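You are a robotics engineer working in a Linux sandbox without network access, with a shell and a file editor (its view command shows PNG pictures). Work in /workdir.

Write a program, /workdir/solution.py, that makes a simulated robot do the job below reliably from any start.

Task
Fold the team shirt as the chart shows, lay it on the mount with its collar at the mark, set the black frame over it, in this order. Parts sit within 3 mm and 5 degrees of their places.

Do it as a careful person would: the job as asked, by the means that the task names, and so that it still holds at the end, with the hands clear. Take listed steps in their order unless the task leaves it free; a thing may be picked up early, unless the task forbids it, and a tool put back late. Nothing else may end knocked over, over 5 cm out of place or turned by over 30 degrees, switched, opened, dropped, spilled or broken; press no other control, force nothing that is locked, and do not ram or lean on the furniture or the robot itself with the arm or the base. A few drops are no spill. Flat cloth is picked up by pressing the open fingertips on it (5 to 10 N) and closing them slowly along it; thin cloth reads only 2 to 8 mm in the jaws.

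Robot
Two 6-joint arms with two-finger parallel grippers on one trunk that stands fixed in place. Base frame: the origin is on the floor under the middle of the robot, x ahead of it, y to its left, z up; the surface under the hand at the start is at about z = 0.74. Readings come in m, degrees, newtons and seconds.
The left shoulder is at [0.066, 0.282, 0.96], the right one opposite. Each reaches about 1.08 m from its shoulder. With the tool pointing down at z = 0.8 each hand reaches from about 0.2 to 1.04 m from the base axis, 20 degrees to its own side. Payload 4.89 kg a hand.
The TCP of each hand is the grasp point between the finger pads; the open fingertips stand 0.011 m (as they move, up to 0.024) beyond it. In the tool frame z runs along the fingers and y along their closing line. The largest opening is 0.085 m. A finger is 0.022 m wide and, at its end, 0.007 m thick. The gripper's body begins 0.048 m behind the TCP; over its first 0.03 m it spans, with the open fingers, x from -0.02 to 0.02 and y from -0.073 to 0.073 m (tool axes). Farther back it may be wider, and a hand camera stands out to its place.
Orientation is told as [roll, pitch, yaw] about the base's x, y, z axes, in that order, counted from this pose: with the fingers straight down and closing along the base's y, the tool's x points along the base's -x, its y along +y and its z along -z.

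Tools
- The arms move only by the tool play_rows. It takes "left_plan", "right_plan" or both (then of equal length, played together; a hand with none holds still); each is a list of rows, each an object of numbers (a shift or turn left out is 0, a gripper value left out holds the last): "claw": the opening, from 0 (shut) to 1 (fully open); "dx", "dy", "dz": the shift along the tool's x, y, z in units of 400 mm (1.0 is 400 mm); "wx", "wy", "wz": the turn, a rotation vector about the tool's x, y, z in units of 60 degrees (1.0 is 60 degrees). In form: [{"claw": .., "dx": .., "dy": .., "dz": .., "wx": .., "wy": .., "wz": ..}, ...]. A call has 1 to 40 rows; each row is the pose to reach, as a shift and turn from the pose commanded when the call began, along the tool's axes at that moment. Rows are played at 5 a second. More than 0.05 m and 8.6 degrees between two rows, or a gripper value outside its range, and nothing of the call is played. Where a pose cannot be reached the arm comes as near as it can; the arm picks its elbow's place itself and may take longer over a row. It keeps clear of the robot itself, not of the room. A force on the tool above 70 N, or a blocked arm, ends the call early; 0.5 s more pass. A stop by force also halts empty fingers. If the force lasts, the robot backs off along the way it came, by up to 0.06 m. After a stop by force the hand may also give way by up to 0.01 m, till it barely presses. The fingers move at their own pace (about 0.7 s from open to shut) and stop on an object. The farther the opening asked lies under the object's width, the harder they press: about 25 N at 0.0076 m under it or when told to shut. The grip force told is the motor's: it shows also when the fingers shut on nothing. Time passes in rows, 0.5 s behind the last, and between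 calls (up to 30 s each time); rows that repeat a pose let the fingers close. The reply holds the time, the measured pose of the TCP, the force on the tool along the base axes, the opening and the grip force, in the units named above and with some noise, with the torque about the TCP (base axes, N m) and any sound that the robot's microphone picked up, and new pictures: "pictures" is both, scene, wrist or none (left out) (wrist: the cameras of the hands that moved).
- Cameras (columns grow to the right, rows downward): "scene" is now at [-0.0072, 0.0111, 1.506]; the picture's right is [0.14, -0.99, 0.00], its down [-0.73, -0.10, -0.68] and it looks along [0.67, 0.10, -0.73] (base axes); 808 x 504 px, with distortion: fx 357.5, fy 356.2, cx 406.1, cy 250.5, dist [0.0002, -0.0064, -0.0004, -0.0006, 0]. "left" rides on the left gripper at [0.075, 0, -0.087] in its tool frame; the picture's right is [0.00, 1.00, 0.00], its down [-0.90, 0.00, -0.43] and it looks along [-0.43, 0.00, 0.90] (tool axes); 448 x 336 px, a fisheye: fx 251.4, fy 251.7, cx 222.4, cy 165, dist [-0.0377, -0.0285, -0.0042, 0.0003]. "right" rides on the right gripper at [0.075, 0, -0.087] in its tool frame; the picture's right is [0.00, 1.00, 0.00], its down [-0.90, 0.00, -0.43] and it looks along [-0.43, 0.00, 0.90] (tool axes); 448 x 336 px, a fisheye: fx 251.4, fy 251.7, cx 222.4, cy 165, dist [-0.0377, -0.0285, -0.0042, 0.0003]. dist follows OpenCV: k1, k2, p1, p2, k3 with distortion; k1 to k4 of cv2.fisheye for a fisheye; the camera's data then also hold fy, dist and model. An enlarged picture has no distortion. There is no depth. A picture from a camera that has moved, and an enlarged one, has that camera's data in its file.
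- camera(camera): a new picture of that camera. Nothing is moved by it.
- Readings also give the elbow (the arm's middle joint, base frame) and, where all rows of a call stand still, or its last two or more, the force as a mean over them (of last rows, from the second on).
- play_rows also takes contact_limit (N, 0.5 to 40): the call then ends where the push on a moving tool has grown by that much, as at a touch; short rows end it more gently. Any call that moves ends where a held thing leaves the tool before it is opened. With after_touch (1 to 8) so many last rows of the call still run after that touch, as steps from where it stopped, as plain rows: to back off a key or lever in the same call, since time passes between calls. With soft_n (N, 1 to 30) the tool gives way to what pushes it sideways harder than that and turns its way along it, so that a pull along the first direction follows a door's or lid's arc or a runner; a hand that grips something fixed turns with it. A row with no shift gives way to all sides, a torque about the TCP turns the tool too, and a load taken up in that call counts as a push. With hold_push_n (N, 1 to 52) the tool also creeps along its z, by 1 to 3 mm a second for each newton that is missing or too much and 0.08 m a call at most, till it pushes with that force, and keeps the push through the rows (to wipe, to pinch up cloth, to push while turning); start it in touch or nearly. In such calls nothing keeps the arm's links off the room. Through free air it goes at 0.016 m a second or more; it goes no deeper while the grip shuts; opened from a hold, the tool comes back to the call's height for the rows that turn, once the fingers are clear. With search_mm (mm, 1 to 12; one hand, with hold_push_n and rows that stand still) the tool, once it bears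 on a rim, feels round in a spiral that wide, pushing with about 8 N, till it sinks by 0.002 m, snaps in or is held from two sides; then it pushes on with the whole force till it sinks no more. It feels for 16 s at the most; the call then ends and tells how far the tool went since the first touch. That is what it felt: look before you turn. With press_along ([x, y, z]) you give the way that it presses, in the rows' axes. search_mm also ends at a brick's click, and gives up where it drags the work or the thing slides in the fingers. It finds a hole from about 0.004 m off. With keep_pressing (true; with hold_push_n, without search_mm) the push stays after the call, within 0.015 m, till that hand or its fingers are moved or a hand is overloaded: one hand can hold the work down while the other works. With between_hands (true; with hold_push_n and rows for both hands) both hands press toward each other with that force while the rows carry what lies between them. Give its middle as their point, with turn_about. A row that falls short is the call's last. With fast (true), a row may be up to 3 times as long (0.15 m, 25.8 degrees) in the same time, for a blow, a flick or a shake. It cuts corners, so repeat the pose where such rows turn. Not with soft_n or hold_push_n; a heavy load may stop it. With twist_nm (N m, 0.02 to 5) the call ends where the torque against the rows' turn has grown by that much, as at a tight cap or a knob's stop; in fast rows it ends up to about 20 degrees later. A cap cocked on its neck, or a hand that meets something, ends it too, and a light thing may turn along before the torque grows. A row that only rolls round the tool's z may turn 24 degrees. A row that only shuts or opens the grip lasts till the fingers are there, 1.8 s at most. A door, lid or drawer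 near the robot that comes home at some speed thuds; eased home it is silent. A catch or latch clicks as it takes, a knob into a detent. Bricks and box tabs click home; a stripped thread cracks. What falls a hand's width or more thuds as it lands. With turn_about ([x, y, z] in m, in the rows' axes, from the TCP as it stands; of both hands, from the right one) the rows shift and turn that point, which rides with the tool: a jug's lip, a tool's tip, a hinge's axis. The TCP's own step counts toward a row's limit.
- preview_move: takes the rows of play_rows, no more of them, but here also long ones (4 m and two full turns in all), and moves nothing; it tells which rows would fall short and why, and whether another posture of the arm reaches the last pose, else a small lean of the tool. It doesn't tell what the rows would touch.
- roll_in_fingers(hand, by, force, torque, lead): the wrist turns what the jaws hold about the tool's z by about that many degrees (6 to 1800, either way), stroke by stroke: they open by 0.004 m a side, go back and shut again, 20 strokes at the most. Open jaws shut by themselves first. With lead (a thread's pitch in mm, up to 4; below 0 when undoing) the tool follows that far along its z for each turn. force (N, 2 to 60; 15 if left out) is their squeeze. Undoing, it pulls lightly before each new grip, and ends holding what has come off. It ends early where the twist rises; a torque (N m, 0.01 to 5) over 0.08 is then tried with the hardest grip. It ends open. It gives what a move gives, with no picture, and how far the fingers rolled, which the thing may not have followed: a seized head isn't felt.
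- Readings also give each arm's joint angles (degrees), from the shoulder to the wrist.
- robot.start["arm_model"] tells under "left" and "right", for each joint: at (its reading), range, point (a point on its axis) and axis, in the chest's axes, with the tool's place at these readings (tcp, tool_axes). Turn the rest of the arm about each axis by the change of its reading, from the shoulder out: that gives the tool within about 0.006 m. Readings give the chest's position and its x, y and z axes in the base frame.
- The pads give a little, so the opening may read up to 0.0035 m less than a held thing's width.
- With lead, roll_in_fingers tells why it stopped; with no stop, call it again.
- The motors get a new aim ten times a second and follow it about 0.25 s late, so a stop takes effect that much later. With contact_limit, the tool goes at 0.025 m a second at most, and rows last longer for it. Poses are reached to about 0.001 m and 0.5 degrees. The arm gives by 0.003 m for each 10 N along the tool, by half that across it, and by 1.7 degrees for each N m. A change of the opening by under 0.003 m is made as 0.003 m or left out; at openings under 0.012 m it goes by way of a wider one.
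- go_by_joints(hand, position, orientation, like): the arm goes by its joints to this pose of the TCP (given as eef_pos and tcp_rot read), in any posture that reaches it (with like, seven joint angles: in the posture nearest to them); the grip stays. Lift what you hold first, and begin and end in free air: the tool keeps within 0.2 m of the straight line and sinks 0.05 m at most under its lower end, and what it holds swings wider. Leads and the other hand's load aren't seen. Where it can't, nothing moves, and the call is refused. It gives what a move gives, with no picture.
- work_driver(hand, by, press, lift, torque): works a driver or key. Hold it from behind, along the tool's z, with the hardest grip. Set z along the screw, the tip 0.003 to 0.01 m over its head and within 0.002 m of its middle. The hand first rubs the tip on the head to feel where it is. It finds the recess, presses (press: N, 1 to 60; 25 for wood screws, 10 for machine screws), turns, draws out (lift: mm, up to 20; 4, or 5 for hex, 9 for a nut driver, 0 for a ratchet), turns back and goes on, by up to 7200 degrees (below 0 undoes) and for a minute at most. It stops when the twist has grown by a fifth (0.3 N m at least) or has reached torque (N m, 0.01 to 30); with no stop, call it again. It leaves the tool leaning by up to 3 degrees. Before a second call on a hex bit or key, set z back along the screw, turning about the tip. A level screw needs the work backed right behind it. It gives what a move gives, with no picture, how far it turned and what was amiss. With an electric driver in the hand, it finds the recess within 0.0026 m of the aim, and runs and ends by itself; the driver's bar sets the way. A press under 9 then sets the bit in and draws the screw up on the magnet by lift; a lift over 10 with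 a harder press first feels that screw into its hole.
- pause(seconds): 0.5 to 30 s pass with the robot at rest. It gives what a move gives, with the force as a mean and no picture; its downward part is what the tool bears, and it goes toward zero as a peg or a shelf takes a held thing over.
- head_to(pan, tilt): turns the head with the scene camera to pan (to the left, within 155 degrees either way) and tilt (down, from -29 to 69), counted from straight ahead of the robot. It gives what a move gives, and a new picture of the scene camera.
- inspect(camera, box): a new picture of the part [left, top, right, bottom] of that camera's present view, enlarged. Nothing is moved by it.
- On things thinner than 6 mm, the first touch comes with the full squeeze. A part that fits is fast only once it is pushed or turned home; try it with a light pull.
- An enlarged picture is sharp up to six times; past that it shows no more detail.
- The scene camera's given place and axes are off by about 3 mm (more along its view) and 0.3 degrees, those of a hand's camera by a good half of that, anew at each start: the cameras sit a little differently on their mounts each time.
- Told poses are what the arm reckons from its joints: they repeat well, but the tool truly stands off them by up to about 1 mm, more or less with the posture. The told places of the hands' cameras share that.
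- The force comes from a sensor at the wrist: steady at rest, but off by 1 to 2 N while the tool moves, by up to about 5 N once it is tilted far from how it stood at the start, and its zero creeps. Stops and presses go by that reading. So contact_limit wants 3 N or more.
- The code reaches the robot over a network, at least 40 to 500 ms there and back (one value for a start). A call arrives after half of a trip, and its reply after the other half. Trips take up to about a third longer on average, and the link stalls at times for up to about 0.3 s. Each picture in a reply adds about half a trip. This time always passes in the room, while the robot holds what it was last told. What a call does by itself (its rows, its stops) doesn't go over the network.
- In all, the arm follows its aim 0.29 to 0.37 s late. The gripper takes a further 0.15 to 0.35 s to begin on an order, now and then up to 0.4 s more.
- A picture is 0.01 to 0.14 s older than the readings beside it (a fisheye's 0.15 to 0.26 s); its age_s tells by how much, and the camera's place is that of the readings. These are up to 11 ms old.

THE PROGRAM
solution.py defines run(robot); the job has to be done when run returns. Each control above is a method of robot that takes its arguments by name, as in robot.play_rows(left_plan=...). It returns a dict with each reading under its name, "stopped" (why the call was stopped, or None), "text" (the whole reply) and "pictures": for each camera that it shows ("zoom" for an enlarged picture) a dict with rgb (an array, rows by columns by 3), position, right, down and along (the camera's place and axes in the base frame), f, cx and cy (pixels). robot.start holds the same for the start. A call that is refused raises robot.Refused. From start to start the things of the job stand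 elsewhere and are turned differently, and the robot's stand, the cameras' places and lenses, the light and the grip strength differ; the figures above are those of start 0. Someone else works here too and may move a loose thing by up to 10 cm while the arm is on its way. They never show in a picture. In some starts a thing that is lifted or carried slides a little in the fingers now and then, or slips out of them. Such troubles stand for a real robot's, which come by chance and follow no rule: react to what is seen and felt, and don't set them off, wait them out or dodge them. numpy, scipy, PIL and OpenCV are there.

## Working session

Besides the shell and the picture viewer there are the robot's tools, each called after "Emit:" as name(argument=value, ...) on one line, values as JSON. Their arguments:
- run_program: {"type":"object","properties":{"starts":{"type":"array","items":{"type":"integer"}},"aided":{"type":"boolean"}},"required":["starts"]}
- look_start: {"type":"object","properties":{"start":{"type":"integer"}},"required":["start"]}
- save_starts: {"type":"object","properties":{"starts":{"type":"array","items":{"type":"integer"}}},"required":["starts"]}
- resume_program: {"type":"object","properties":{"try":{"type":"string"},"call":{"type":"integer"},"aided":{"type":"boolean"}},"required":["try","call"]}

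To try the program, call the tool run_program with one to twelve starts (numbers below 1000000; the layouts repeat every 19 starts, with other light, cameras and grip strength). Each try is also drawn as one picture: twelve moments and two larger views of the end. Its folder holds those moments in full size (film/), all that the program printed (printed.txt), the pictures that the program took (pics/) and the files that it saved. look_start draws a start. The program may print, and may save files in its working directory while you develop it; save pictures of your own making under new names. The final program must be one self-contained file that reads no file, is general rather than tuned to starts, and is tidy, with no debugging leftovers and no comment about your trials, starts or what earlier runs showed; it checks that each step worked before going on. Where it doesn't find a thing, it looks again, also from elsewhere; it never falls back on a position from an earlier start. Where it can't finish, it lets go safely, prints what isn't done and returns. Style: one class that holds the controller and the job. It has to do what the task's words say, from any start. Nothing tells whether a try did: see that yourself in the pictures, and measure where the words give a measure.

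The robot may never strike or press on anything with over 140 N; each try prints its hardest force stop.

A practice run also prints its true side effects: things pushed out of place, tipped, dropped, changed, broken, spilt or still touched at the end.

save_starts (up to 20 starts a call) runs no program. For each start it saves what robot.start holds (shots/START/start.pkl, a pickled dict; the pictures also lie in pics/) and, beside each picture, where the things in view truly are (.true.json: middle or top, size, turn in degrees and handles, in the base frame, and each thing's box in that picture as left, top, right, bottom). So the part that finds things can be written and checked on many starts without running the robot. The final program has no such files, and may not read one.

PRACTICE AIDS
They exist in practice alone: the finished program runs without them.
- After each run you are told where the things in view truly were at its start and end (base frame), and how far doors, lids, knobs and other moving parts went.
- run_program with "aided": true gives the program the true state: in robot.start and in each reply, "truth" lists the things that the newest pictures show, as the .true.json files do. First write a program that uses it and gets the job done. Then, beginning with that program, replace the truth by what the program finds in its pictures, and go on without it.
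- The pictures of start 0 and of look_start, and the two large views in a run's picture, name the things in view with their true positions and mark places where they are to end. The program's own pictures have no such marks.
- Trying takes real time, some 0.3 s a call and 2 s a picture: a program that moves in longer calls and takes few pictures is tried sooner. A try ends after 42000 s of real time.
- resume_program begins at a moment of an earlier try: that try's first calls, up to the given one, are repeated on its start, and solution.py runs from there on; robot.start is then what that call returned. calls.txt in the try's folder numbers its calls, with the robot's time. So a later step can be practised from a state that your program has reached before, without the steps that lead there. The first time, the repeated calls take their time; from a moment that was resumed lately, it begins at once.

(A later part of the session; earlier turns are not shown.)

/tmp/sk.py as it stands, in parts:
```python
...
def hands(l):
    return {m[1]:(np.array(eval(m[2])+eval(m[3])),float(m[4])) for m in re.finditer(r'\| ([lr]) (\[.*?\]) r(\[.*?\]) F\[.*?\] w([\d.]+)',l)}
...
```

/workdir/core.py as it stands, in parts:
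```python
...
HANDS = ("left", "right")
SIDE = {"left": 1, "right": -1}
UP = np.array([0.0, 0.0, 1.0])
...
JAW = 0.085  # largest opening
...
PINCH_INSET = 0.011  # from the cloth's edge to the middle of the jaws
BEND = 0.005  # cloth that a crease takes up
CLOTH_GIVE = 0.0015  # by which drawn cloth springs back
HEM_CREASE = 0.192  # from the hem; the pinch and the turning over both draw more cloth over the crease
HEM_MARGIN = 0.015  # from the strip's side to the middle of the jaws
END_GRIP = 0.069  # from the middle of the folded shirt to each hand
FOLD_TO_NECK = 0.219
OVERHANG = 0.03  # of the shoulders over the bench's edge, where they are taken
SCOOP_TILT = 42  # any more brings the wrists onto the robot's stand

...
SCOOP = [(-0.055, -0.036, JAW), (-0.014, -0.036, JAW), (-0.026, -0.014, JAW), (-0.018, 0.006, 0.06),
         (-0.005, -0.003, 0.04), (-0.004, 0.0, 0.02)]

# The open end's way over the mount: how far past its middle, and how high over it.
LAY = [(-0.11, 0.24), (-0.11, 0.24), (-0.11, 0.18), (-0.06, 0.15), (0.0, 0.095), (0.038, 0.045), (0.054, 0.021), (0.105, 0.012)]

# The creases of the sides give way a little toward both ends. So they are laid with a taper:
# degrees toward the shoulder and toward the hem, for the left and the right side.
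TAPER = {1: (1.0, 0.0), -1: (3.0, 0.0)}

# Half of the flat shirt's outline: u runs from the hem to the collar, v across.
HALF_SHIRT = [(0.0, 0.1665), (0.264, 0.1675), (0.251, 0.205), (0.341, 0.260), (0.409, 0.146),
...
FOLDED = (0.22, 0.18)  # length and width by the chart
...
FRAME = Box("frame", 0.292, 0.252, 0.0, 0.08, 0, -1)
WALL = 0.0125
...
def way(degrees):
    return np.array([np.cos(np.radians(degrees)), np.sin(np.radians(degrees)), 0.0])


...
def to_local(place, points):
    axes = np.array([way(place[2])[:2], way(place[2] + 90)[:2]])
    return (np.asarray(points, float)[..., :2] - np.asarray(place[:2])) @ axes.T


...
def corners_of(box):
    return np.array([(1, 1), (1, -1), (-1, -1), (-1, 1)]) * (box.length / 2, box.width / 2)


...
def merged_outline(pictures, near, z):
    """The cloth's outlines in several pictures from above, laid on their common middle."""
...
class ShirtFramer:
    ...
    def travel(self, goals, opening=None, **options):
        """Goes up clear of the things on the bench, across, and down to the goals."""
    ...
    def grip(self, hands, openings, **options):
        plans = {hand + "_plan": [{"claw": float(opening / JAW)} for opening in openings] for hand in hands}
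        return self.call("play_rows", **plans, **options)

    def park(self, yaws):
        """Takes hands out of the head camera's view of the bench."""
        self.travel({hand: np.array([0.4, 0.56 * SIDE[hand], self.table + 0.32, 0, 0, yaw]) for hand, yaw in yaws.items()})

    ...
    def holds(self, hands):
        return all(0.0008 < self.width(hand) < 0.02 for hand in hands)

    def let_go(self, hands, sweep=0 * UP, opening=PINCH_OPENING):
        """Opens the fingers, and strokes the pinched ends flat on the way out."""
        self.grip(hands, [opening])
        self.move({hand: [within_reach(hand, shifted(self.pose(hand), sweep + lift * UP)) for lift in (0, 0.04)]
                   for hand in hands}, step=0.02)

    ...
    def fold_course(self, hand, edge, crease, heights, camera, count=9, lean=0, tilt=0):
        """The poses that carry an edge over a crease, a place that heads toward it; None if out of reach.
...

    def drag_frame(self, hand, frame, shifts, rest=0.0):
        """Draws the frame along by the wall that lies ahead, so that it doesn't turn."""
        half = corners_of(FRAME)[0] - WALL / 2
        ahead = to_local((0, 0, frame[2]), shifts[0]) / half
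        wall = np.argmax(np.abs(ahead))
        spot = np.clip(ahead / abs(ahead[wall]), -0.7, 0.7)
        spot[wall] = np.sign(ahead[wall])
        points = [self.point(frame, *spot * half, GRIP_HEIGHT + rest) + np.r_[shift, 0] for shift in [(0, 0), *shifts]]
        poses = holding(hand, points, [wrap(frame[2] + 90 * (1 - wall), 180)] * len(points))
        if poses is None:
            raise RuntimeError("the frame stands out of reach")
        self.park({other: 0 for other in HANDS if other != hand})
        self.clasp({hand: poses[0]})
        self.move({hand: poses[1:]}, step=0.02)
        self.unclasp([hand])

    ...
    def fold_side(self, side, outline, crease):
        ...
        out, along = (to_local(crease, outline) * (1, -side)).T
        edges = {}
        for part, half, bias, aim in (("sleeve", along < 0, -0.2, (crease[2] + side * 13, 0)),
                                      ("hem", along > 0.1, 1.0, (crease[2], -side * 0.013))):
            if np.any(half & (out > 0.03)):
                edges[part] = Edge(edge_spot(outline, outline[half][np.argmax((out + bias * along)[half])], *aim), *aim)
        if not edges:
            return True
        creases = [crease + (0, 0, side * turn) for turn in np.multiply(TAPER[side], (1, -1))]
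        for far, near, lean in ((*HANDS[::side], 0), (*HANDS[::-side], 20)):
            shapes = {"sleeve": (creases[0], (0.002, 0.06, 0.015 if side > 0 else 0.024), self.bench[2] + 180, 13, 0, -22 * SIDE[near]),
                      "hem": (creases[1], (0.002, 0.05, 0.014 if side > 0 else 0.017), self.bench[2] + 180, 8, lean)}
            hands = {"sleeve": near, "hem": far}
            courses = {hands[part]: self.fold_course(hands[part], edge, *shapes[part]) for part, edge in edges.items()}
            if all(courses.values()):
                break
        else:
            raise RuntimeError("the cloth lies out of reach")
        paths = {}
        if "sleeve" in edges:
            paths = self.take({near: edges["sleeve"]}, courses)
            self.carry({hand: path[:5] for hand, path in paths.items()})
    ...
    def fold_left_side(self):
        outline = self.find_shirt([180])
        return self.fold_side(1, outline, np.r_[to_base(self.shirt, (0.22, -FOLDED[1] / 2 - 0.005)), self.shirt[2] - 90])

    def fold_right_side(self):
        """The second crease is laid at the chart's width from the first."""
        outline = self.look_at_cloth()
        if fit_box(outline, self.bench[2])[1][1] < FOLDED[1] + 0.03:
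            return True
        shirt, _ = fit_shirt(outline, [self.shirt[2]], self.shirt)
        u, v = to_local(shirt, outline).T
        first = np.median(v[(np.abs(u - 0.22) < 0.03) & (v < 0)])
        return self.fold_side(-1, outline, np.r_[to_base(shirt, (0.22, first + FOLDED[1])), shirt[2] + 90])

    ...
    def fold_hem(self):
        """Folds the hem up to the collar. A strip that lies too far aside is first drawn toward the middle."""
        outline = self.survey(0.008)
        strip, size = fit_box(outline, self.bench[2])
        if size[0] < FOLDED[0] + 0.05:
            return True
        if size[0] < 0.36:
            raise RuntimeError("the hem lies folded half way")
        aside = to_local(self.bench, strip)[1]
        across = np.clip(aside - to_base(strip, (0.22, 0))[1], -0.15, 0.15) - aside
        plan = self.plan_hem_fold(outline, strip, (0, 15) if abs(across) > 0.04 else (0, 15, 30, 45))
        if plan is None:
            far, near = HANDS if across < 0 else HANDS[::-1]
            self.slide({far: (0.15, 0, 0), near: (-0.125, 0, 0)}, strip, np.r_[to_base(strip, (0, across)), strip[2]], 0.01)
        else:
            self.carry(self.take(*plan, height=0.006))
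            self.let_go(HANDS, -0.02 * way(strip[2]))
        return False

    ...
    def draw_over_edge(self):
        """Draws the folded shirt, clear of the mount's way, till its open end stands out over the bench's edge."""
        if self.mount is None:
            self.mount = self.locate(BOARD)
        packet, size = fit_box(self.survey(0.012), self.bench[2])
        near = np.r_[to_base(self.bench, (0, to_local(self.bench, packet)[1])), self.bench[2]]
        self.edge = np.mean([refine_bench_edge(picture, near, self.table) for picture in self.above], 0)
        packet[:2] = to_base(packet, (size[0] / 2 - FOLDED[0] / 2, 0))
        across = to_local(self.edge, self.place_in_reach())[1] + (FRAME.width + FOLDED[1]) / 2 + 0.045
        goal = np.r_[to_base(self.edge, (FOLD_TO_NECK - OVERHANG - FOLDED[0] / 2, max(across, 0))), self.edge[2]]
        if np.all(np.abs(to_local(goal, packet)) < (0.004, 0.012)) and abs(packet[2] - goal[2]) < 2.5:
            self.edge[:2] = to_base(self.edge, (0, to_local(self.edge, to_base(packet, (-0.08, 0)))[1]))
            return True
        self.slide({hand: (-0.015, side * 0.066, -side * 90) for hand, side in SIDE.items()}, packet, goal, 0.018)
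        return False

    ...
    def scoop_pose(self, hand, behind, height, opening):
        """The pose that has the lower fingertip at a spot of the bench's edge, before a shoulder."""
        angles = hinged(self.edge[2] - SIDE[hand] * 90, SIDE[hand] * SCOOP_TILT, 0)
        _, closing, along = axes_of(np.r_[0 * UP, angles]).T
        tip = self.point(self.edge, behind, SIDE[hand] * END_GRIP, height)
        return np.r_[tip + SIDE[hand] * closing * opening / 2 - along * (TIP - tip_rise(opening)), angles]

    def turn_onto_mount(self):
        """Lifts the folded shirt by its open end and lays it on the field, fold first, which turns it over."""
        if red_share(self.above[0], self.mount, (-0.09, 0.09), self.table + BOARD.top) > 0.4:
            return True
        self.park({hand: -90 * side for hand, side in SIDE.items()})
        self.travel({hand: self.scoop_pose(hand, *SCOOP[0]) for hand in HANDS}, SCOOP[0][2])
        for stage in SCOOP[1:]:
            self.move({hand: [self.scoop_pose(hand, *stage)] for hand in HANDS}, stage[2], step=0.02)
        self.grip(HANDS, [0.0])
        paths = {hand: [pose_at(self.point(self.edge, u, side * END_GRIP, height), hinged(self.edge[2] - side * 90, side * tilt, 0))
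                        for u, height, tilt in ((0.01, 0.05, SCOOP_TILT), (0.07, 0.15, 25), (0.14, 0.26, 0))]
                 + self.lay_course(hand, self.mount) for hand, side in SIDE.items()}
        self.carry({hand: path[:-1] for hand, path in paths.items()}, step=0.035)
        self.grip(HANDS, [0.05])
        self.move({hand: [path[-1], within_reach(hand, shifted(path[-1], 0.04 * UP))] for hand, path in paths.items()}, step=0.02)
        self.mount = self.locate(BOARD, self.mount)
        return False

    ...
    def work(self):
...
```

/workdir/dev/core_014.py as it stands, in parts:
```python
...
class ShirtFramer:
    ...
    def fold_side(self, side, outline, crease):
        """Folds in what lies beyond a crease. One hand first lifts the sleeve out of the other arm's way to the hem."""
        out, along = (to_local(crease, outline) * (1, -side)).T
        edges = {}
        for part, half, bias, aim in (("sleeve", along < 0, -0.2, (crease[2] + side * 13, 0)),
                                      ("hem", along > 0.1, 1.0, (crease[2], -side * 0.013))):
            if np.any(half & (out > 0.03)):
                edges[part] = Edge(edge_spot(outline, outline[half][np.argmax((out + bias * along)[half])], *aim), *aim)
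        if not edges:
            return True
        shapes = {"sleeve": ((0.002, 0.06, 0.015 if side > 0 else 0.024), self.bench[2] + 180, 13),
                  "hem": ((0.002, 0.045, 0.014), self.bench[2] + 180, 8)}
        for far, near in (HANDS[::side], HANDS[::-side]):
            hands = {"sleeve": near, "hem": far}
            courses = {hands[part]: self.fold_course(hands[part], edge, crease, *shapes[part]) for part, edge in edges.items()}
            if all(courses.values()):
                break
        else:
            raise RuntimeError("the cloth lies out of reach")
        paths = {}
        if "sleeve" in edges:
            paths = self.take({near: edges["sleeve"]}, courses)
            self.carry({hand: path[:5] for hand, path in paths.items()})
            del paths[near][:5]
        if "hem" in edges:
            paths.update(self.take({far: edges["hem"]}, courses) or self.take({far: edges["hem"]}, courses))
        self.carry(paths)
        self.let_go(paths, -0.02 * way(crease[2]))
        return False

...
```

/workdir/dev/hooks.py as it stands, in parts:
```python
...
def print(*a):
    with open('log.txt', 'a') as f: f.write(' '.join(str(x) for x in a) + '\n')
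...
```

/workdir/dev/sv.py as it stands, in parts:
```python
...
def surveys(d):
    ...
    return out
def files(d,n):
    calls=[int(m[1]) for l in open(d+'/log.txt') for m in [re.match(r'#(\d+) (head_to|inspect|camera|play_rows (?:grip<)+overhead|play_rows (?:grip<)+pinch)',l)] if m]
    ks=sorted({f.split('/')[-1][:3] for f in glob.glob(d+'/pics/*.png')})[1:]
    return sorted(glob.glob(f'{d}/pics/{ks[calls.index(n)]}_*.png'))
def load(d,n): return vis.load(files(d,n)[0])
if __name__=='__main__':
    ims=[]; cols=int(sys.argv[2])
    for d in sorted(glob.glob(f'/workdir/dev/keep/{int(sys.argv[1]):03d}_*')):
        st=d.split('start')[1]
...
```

View /tmp/m.png

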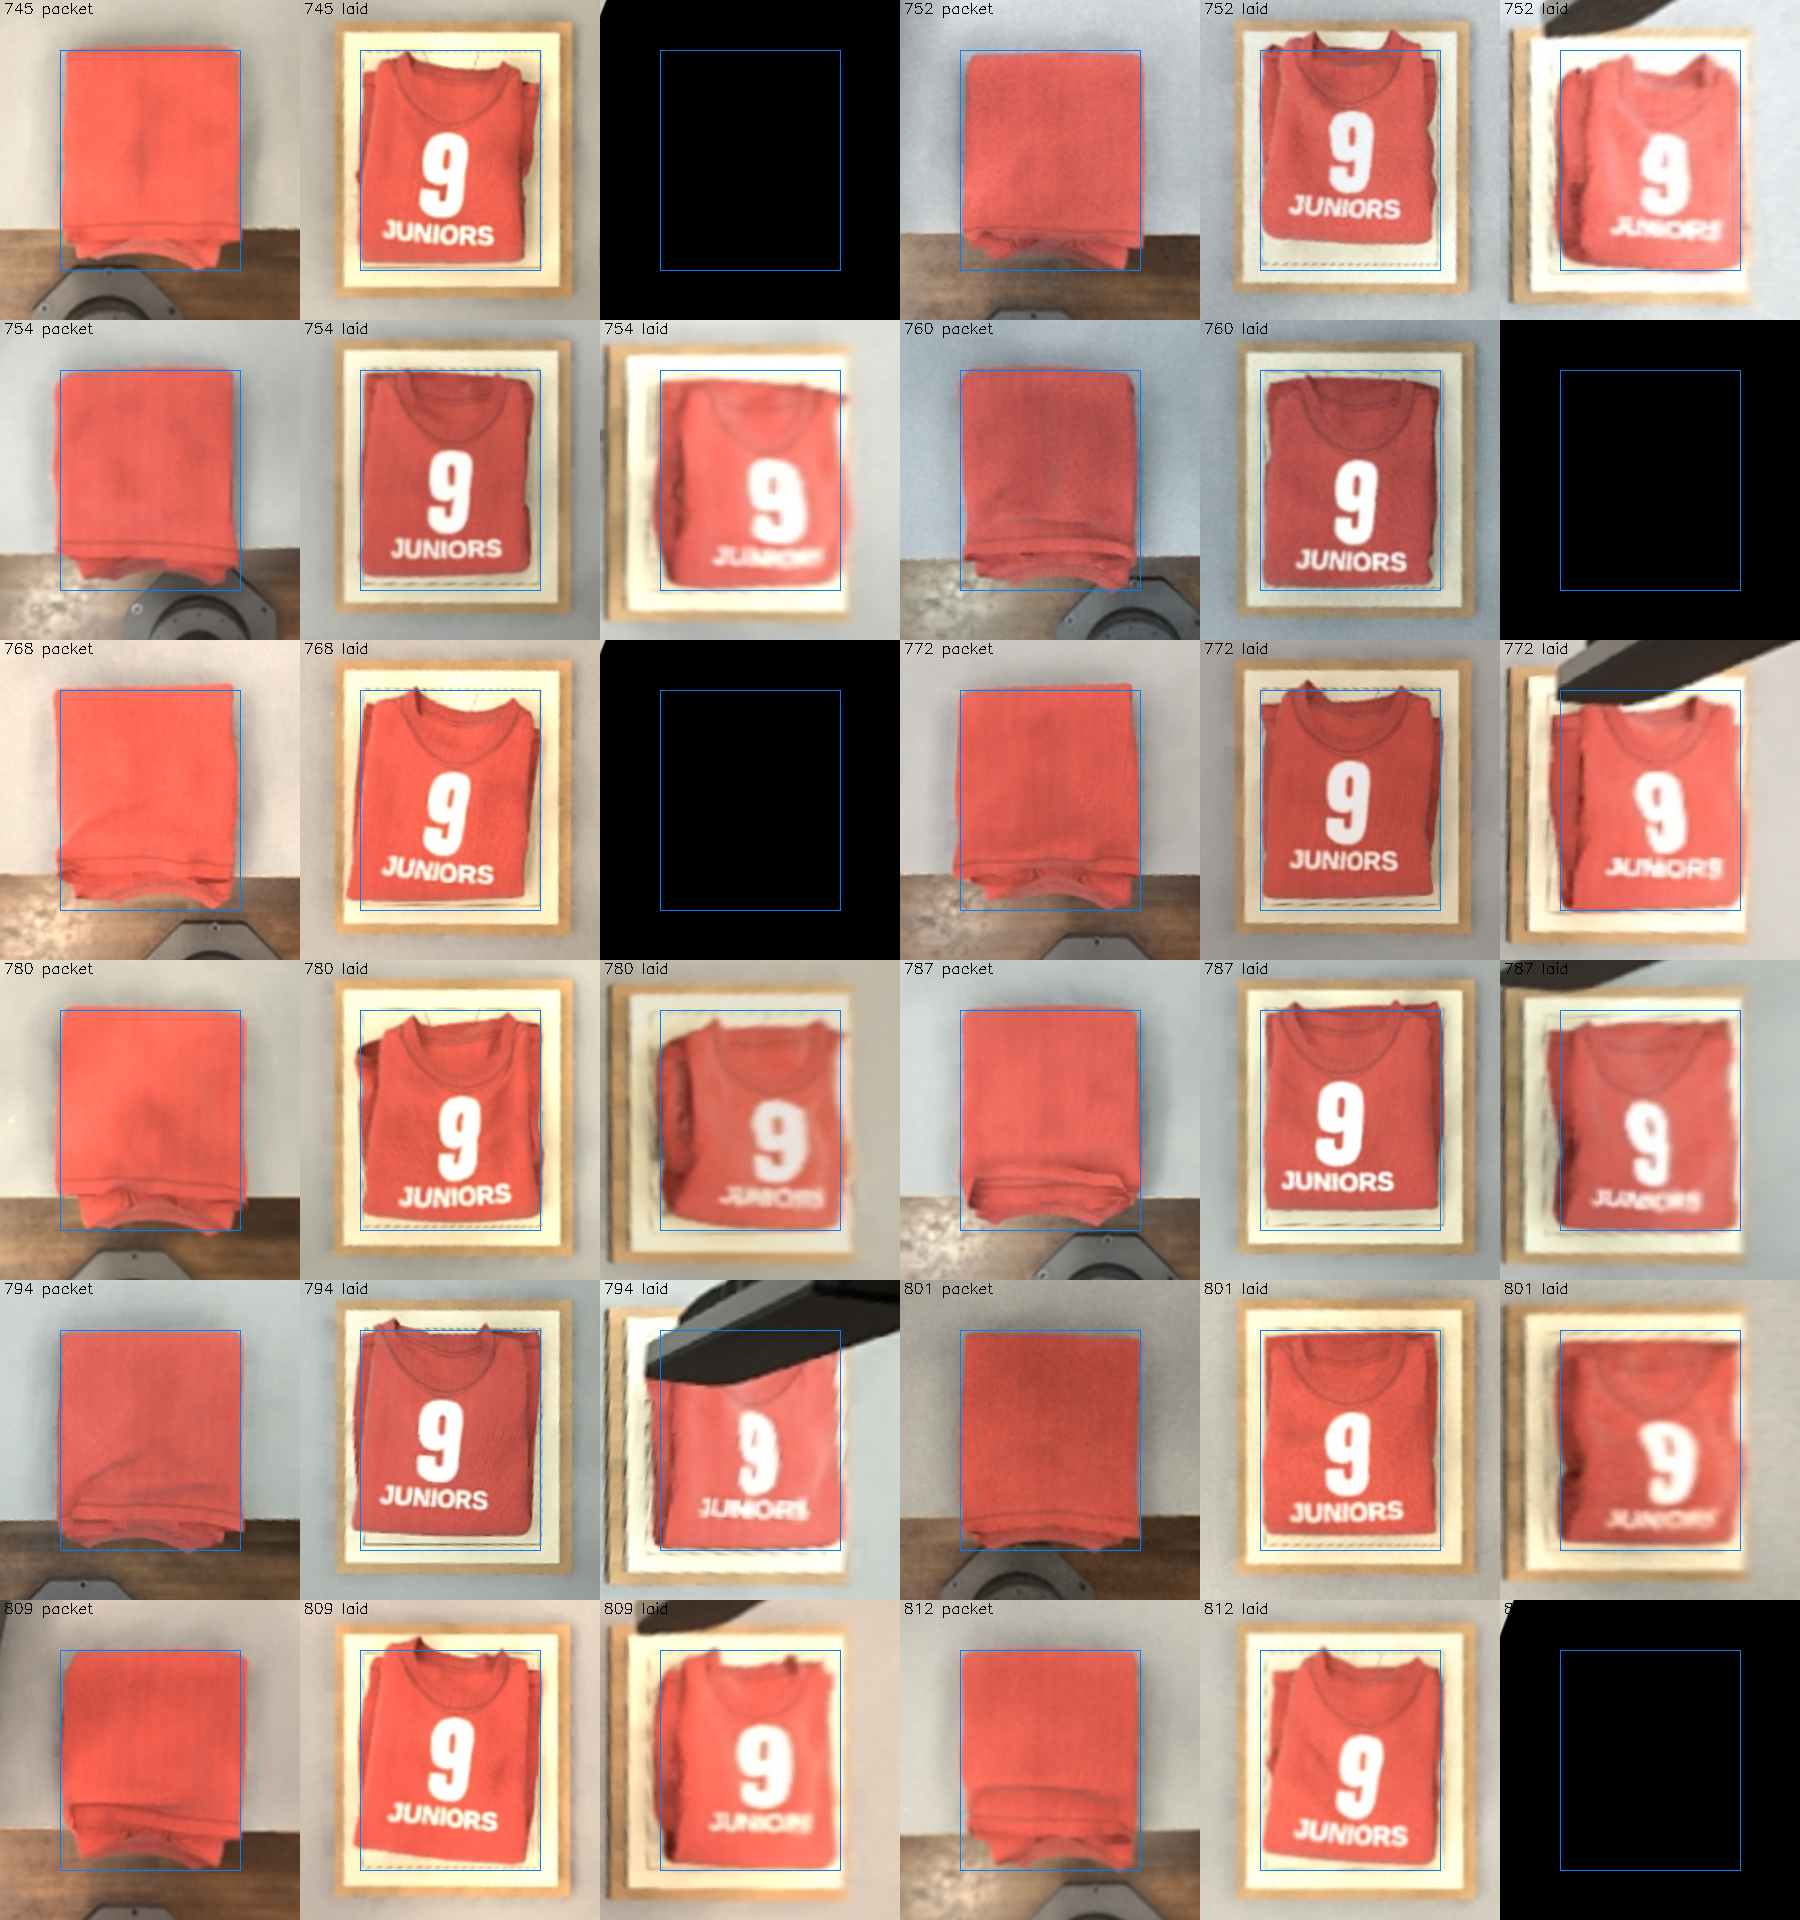

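```bash
cd /workdir && python3 - <<'E'
import re
s=open('dev/sv.py').read()
a=s.index('def files'); b=s.index('def load')
s=s[:a]+'''def files(d,n):
    import json
    pat=r'#(\\d+) (head_to|inspect|camera|play_rows (?:grip<)+overhead|play_rows (?:grip<)+pinch)'
    calls=[int(m[1]) for l in open(d+'/log.txt') for m in [re.match(pat,l)] if m and 'overhead' in m[2]]
    fs=sorted(glob.glob(d+'/pics/*_left.png')+glob.glob(d+'/pics/*_right.png'))[2:]
    fs=[f for f in fs if json.load(open(f[:-3]+'json'))['position'][2]>1.05]
    return [fs[calls.index(n)]]
'''+s[b:]
open('dev/sv.py','w').write(s)
E
cat > dev/t_strip.py <<'E'
import sys,glob,re,ast,pickle; sys.path[:0]=['/workdir','/workdir/dev']
from core import *
from sv import *
np.set_printoptions(precision=0,suppress=True,linewidth=200)
L=pickle.load(open('dev/lay.pkl','rb')); A=[]
for d in sorted(sum([glob.glob(f'dev/keep/{int(r):03d}_*') for r in sys.argv[1:]],[])):
    st=int(d.split('start')[1]); S=surveys(d); TT={}; n=0
    for l in open(d+'/log.txt'):
        if l[0]=='#': n=int(l.split()[0][1:])
        if 'TRUTH' in l: TT[n]=ast.literal_eval(l.split('TRUTH')[1].strip())
    tr=lambda k: TT[max(x for x in TT if x<k)]
    pics,f=S['strip'][-1]; T=tr(pics[0])
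    o=to_local(f,merged_outline([load(d,k) for k in pics],f,.748)); u=f[3]/2-o[:,0]
    e=np.array([[ (s*o[np.abs(u-x)<.008,1]).max() if (np.abs(u-x)<.008).any() else np.nan for x in (.02,.12,.22,.3,.36,.40)] for s in (1,-1)])*1000
    nv=to_local(f,T['neck'])[1]*1000
    pics,g=S['packet'][0]; U=tr(pics[0]); nn=lambda p:(g[3]/2-to_local(g,p)[...,0])*1000
    A.append(np.r_[e.ravel(),nv])
    if d[9:12]=='%03d'%int(sys.argv[-1]): print(st,'L',e[0],'R',e[1],'neck v %.0f'%nv,'| bench neck %.0f v %.0f z %.0f'%(nn(U['neck']),to_local(g,U['neck'])[1]*1000,U['neck'][2]*1000-740),'hem',nn(U['own_corners'][:2]))
print(np.nanmean(A,0),np.nanstd(A,0))
E
python3 dev/t_strip.py 19 20 | sed 's/\. / /g; s/\.\]/]/g; s/  */ /g'
python3 dev/mont.py 6 300 $(for s in 745 752 801 812; do ls dev/keep/020_start$s/pics/*_left.png | while read f; do [ -f ${f/left/right} ] && echo $f; done | tail -2 | while read f; do echo $f ${f/left/right}; done | head -2 | tr '\n' ' ' | cut -d' ' -f1-3; done)
grep -E "drag_frame<put" dev/keep/020_start{754,745,760}/log.txt | grep -v -E "travel|grip<|clasp<" | cut -c17-220 | sed 's/play_rows.*wall=[0-9]*//' | head -5; grep -E "grip<clasp<drag_frame<put" dev/keep/020_start{754,745,760}/log.txt | sed 's/.*|//' | head
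```

```text
745 L [87 83 79 82 72 69] R [87 86 86 80 78 76] neck v -8 | bench neck 226 v -4 z 2 hem [196 187]
752 L [87 85 81 77 75 73] R [86 87 84 81 77 77] neck v -3 | bench neck 216 v -8 z -22 hem [200 187]
754 L [89 85 81 78 77 75] R [89 87 84 81 79 76] neck v -7 | bench neck 222 v -7 z 2 hem [196 202]
760 L [82 85 84 83 79 77] R [86 87 85 83 81 79] neck v -9 | bench neck 221 v -6 z 2 hem [194 199]
768 L [89 88 85 82 82 80] R [84 90 85 84 82 82] neck v -9 | bench neck 222 v -12 z 2 hem [197 183]
772 L [91 87 82 79 77 77] R [91 87 84 81 78 77] neck v 1 | bench neck 228 v -4 z -8 hem [203 196]
780 L [92 89 85 81 79 77] R [92 90 88 83 80 77] neck v -6 | bench neck 233 v -8 z 2 hem [186 205]
787 L [89 85 81 79 79 77] R [87 88 86 84 82 80] neck v 7 | bench neck 217 v 10 z 2 hem [201 207]
794 L [92 91 85 83 81 80] R [92 90 86 83 80 77] neck v 6 | bench neck 216 v 6 z -12 hem [202 200]
801 L [87 85 82 78 78 77] R [85 87 84 82 79 78] neck v -0 | bench neck 220 v 1 z 2 hem [196 202]
809 L [88 87 82 79 78 77] R [88 87 84 80 77 75] neck v -1 | bench neck 220 v -2 z -12 hem [184 193]
812 L [83 82 78 81 73 70] R [84 86 85 82 80 79] neck v -10 | bench neck 223 v -11 z 2 hem [190 183]
[87 86 83 81 78 76 87 88 85 82 80 78 -3] [3 2 2 2 3 3 3 2 1 1 2 2 5]
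rt754/log.txt:#236  | r [0.6673,-0.6519,0.8394] r[0.4,0.2,2.1] F[-0.3,-2.3,1.3] w0.0133 g32.1
rt745/log.txt:#237  | r [0.7739,-0.4367,0.8394] r[-0.2,-0.1,6.9] F[1.3,0.4,-1.1] w0.0129 g27.3
rt760/log.txt:#239  | r [0.6576,-0.5352,0.8392] r[0.5,0.0,-2.7] F[-0.8,-1.8,0.2] w0.0132 g44.6
 r [0.6314,-0.3508,0.8387] r[0.0,-0.1,2.1] F[-0.3,0.5,1.3] w0.0129 g31.8
 r [0.7553,-0.3481,0.8389] r[-0.1,0.0,6.9] F[0.9,-1.0,0.4] w0.0133 g27.5
 r [0.6563,-0.3544,0.8387] r[0.0,0.0,-3.0] F[0.1,-1.3,1.0] w0.0127 g44.6
```

View /tmp/m.png

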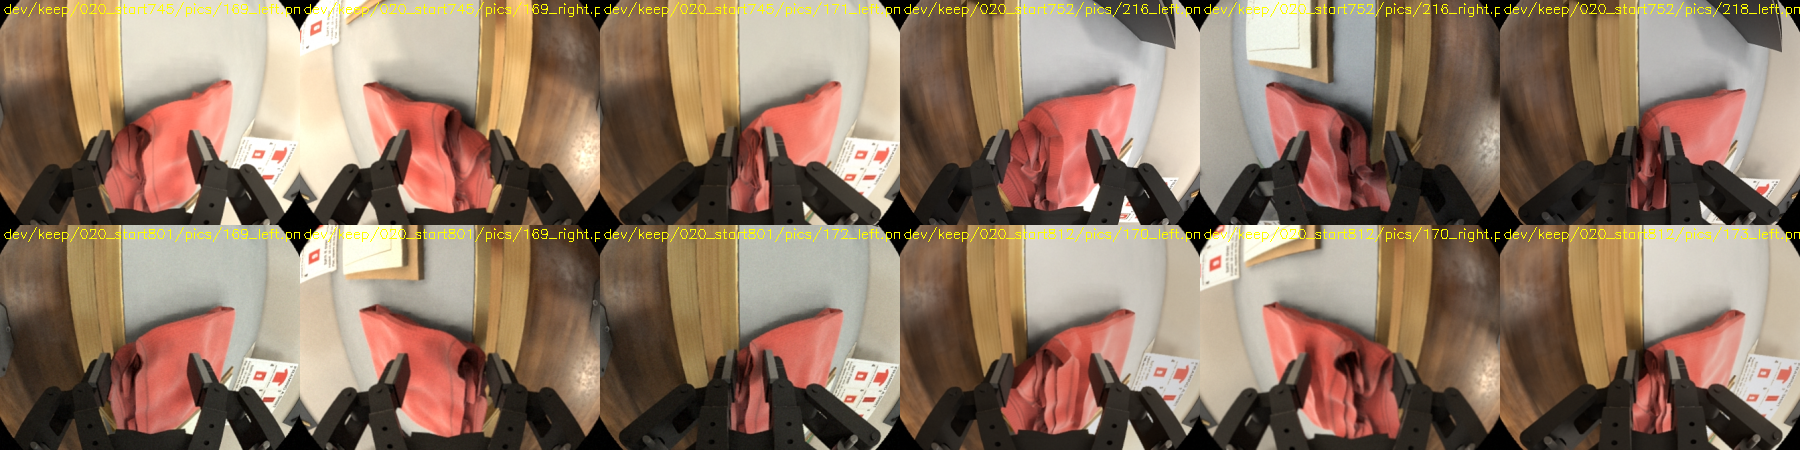

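```bash
cd /workdir && for d in dev/keep/020_*; do echo -n "${d##*start}:"; grep -E "grip<turn_onto" $d/log.txt | head -1 | grep -o " w[0-9][0-9.]* g[0-9]*" | tr -d '\n'; echo -n "; "; done; echo
python3 - <<'E'
s=open('core.py').read()
def rep(a,b):
    global s
    assert s.count(a)==1,a
    s=s.replace(a,b)
rep('HEM_CREASE = 0.192','HEM_CREASE = 0.186')
rep('''FOLD_TO_NECK = 0.219
OVERHANG = 0.03  # of the shoulders over the bench's edge, where they are taken
''','''FOLD_INSET = 0.192  # of the fold behind the bench's edge, so that the shoulders overhang it
''')
a=s.index('# The creases of the sides give way'); b=s.index("# Half of the flat shirt's outline")
s=s[:a]+s[b:]
rep('''        creases = [crease + (0, 0, side * turn) for turn in np.multiply(TAPER[side], (1, -1))]
''','')
rep('''            shapes = {"sleeve": (creases[0], (0.002, 0.06, 0.015 if side > 0 else 0.024), self.bench[2] + 180, 13, 0, -22 * SIDE[near]),
                      "hem": (creases[1], (0.002, 0.05, 0.014 if side > 0 else 0.017), self.bench[2] + 180, 8, lean)}''',
'''            shapes = {"sleeve": ((0.002, 0.06, 0.015 if side > 0 else 0.024), self.bench[2] + 180, 13, 0, -22 * SIDE[near]),
                      "hem": ((0.002, 0.05, 0.014 if side > 0 else 0.017), self.bench[2] + 180, 8, lean)}''')
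rep('self.fold_course(hands[part], edge, *shapes[part])','self.fold_course(hands[part], edge, crease, *shapes[part])')
rep('(0.22, -FOLDED[1] / 2 - 0.005)','(0.22, -FOLDED[1] / 2 - PINCH_DRAW)')
rep('(0.22, first + FOLDED[1]))','(0.22, first + FOLDED[1] + PINCH_DRAW))')
rep('''BEND = 0.005''','''PINCH_DRAW = 0.007  # by which a side's crease comes to lie farther in than planned
BEND = 0.005''')
rep('''            self.let_go(HANDS, -0.02 * way(strip[2]))''','''            self.let_go(HANDS, -0.048 * way(strip[2]) - 0.009 * UP)''')
rep('FOLD_TO_NECK - OVERHANG - FOLDED[0] / 2','FOLD_INSET - FOLDED[0] / 2')
rep('''    def drag_frame(self, hand, frame, shifts, rest=0.0):
        """Draws the frame along by the wall that lies ahead, so that it doesn't turn."""
        half = corners_of(FRAME)[0] - WALL / 2
        ahead = to_local((0, 0, frame[2]), shifts[0]) / half
''','''    def drag_frame(self, hand, frame, shifts, rest=0.0):
        """Draws the frame along by the wall that lies ahead, so that it doesn't turn.

        On the mount it is held by the wall behind instead, which would else ride up on the board.
        """
        half = corners_of(FRAME)[0] - WALL / 2
        ahead = to_local((0, 0, frame[2]), shifts[0]) / half * (-1 if rest else 1)
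''')
open('core.py','w').write(s)
E
cat > dev/x11.py <<'E'
def dev(robot):
    global FOLD_INSET
    FOLD_INSET = (.188, .196)[VAR % 2]
    print('NOTE inset', FOLD_INSET)
    J = ShirtFramer
    _move = J.move
    def move(j, paths, opening=None, **o):
        if o.get('step') == .02 and opening in (.06, .02): o['pictures'] = 'wrist'
        return _move(j, paths, opening, **o)
    J.move = move
    J(robot).work()
E
./mk x11; python3 dev/fake.py 2>&1 | grep -E "REACH|Stopp|Trying|Error" | cut -c1-230; cp core.py dev/core_021.py
```

```text
745: w0.007 g19 w0.0059 g20; 752: w0.0072 g33 w0.0068 g33; 754: w0.0072 g21 w0.0072 g27; 760: w0.0067 g24 w0.0067 g30; 768: w0.0073 g26 w0.0048 g37; 772: w0.0064 g17 w0.0064 g22; 780: w0.0035 g42 w0.0075 g41; 787: w0.0068 g26 w0.0076 g33; 794: w0.0096 g40 w0.0072 g37; 801: w0.0063 g22 w0.0063 g25; 809: w0.0067 g29 w0.0072 g22; 812: w0.0061 g12 w0.0077 g20; 
```

```bash
cd /workdir && python3 - <<'E'
s=open('core.py').read()
def rep(a,b):
    global s
    assert s.count(a)==1,a
    s=s.replace(a,b)
rep('''         (-0.005, -0.003, 0.04), (-0.004, 0.0, 0.02)]
''','''         (-0.005, -0.003, 0.04), (-0.004, 0.0, 0.02)]
DEEPER = [(-0.006, 0.022, 0.0), (-0.021, 0.009, 0.04)] + SCOOP[-2:]
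BOTH_HALVES = 0.005  # the least opening with both shoulder and hem in the jaws
''')
rep('''    def turn_onto_mount(self):''','''    def scoop(self):
        """Takes the open end from below. While the hem isn't caught too, the shoulders are drawn deeper into the jaws."""
        self.park({hand: -90 * side for hand, side in SIDE.items()})
        self.travel({hand: self.scoop_pose(hand, *SCOOP[0]) for hand in HANDS}, JAW)
        for stages in (SCOOP[1:], DEEPER, DEEPER):
            for stage in stages:
                self.move({hand: [self.scoop_pose(hand, *stage)] for hand in HANDS}, stage[2], step=0.02)
            self.grip(HANDS, [0.0])
            if min(map(self.width, HANDS)) > BOTH_HALVES or not self.holds(HANDS):
                break
        if max(map(self.width, HANDS)) < BOTH_HALVES or not self.holds(HANDS):
            raise RuntimeError("the hands missed the shirt's open end")

    def turn_onto_mount(self):''')
rep('''        self.park({hand: -90 * side for hand, side in SIDE.items()})
        self.travel({hand: self.scoop_pose(hand, *SCOOP[0]) for hand in HANDS}, SCOOP[0][2])
        for stage in SCOOP[1:]:
            self.move({hand: [self.scoop_pose(hand, *stage)] for hand in HANDS}, stage[2], step=0.02)
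        self.grip(HANDS, [0.0])
''','''        self.scoop()
''')
open('core.py','w').write(s)
E
sed -i 's/(.188, .196)/(.190, .198)/' dev/x11.py; ./mk x11; python3 dev/fake.py 0 11 2>&1 | cut -c1-200; cp core.py dev/core_021.py; python3 -c "
for v,ls in ((43,(11,13,2)),(44,(11,12,9)),(45,(15,18,7)),(46,(1,17,10))): print([19*v+l for l in ls])"
```

```text
0 ; 420.3 ; [0,0] [-4,0] [0,-4] [0,0] slide0.01 push[-0.03  0.18] lay[0,0] drag carry[0,0] drag
11 ; 484.2 ; drag [-8,0] [0,-20] [0,-4] slide0.14 [0,0] slide0.14 push[-0.04  0.38] lay[-8,0] drag carry[0,0] drag
[828, 830, 819]
[847, 848, 845]
[870, 873, 862]
[875, 891, 884]
```

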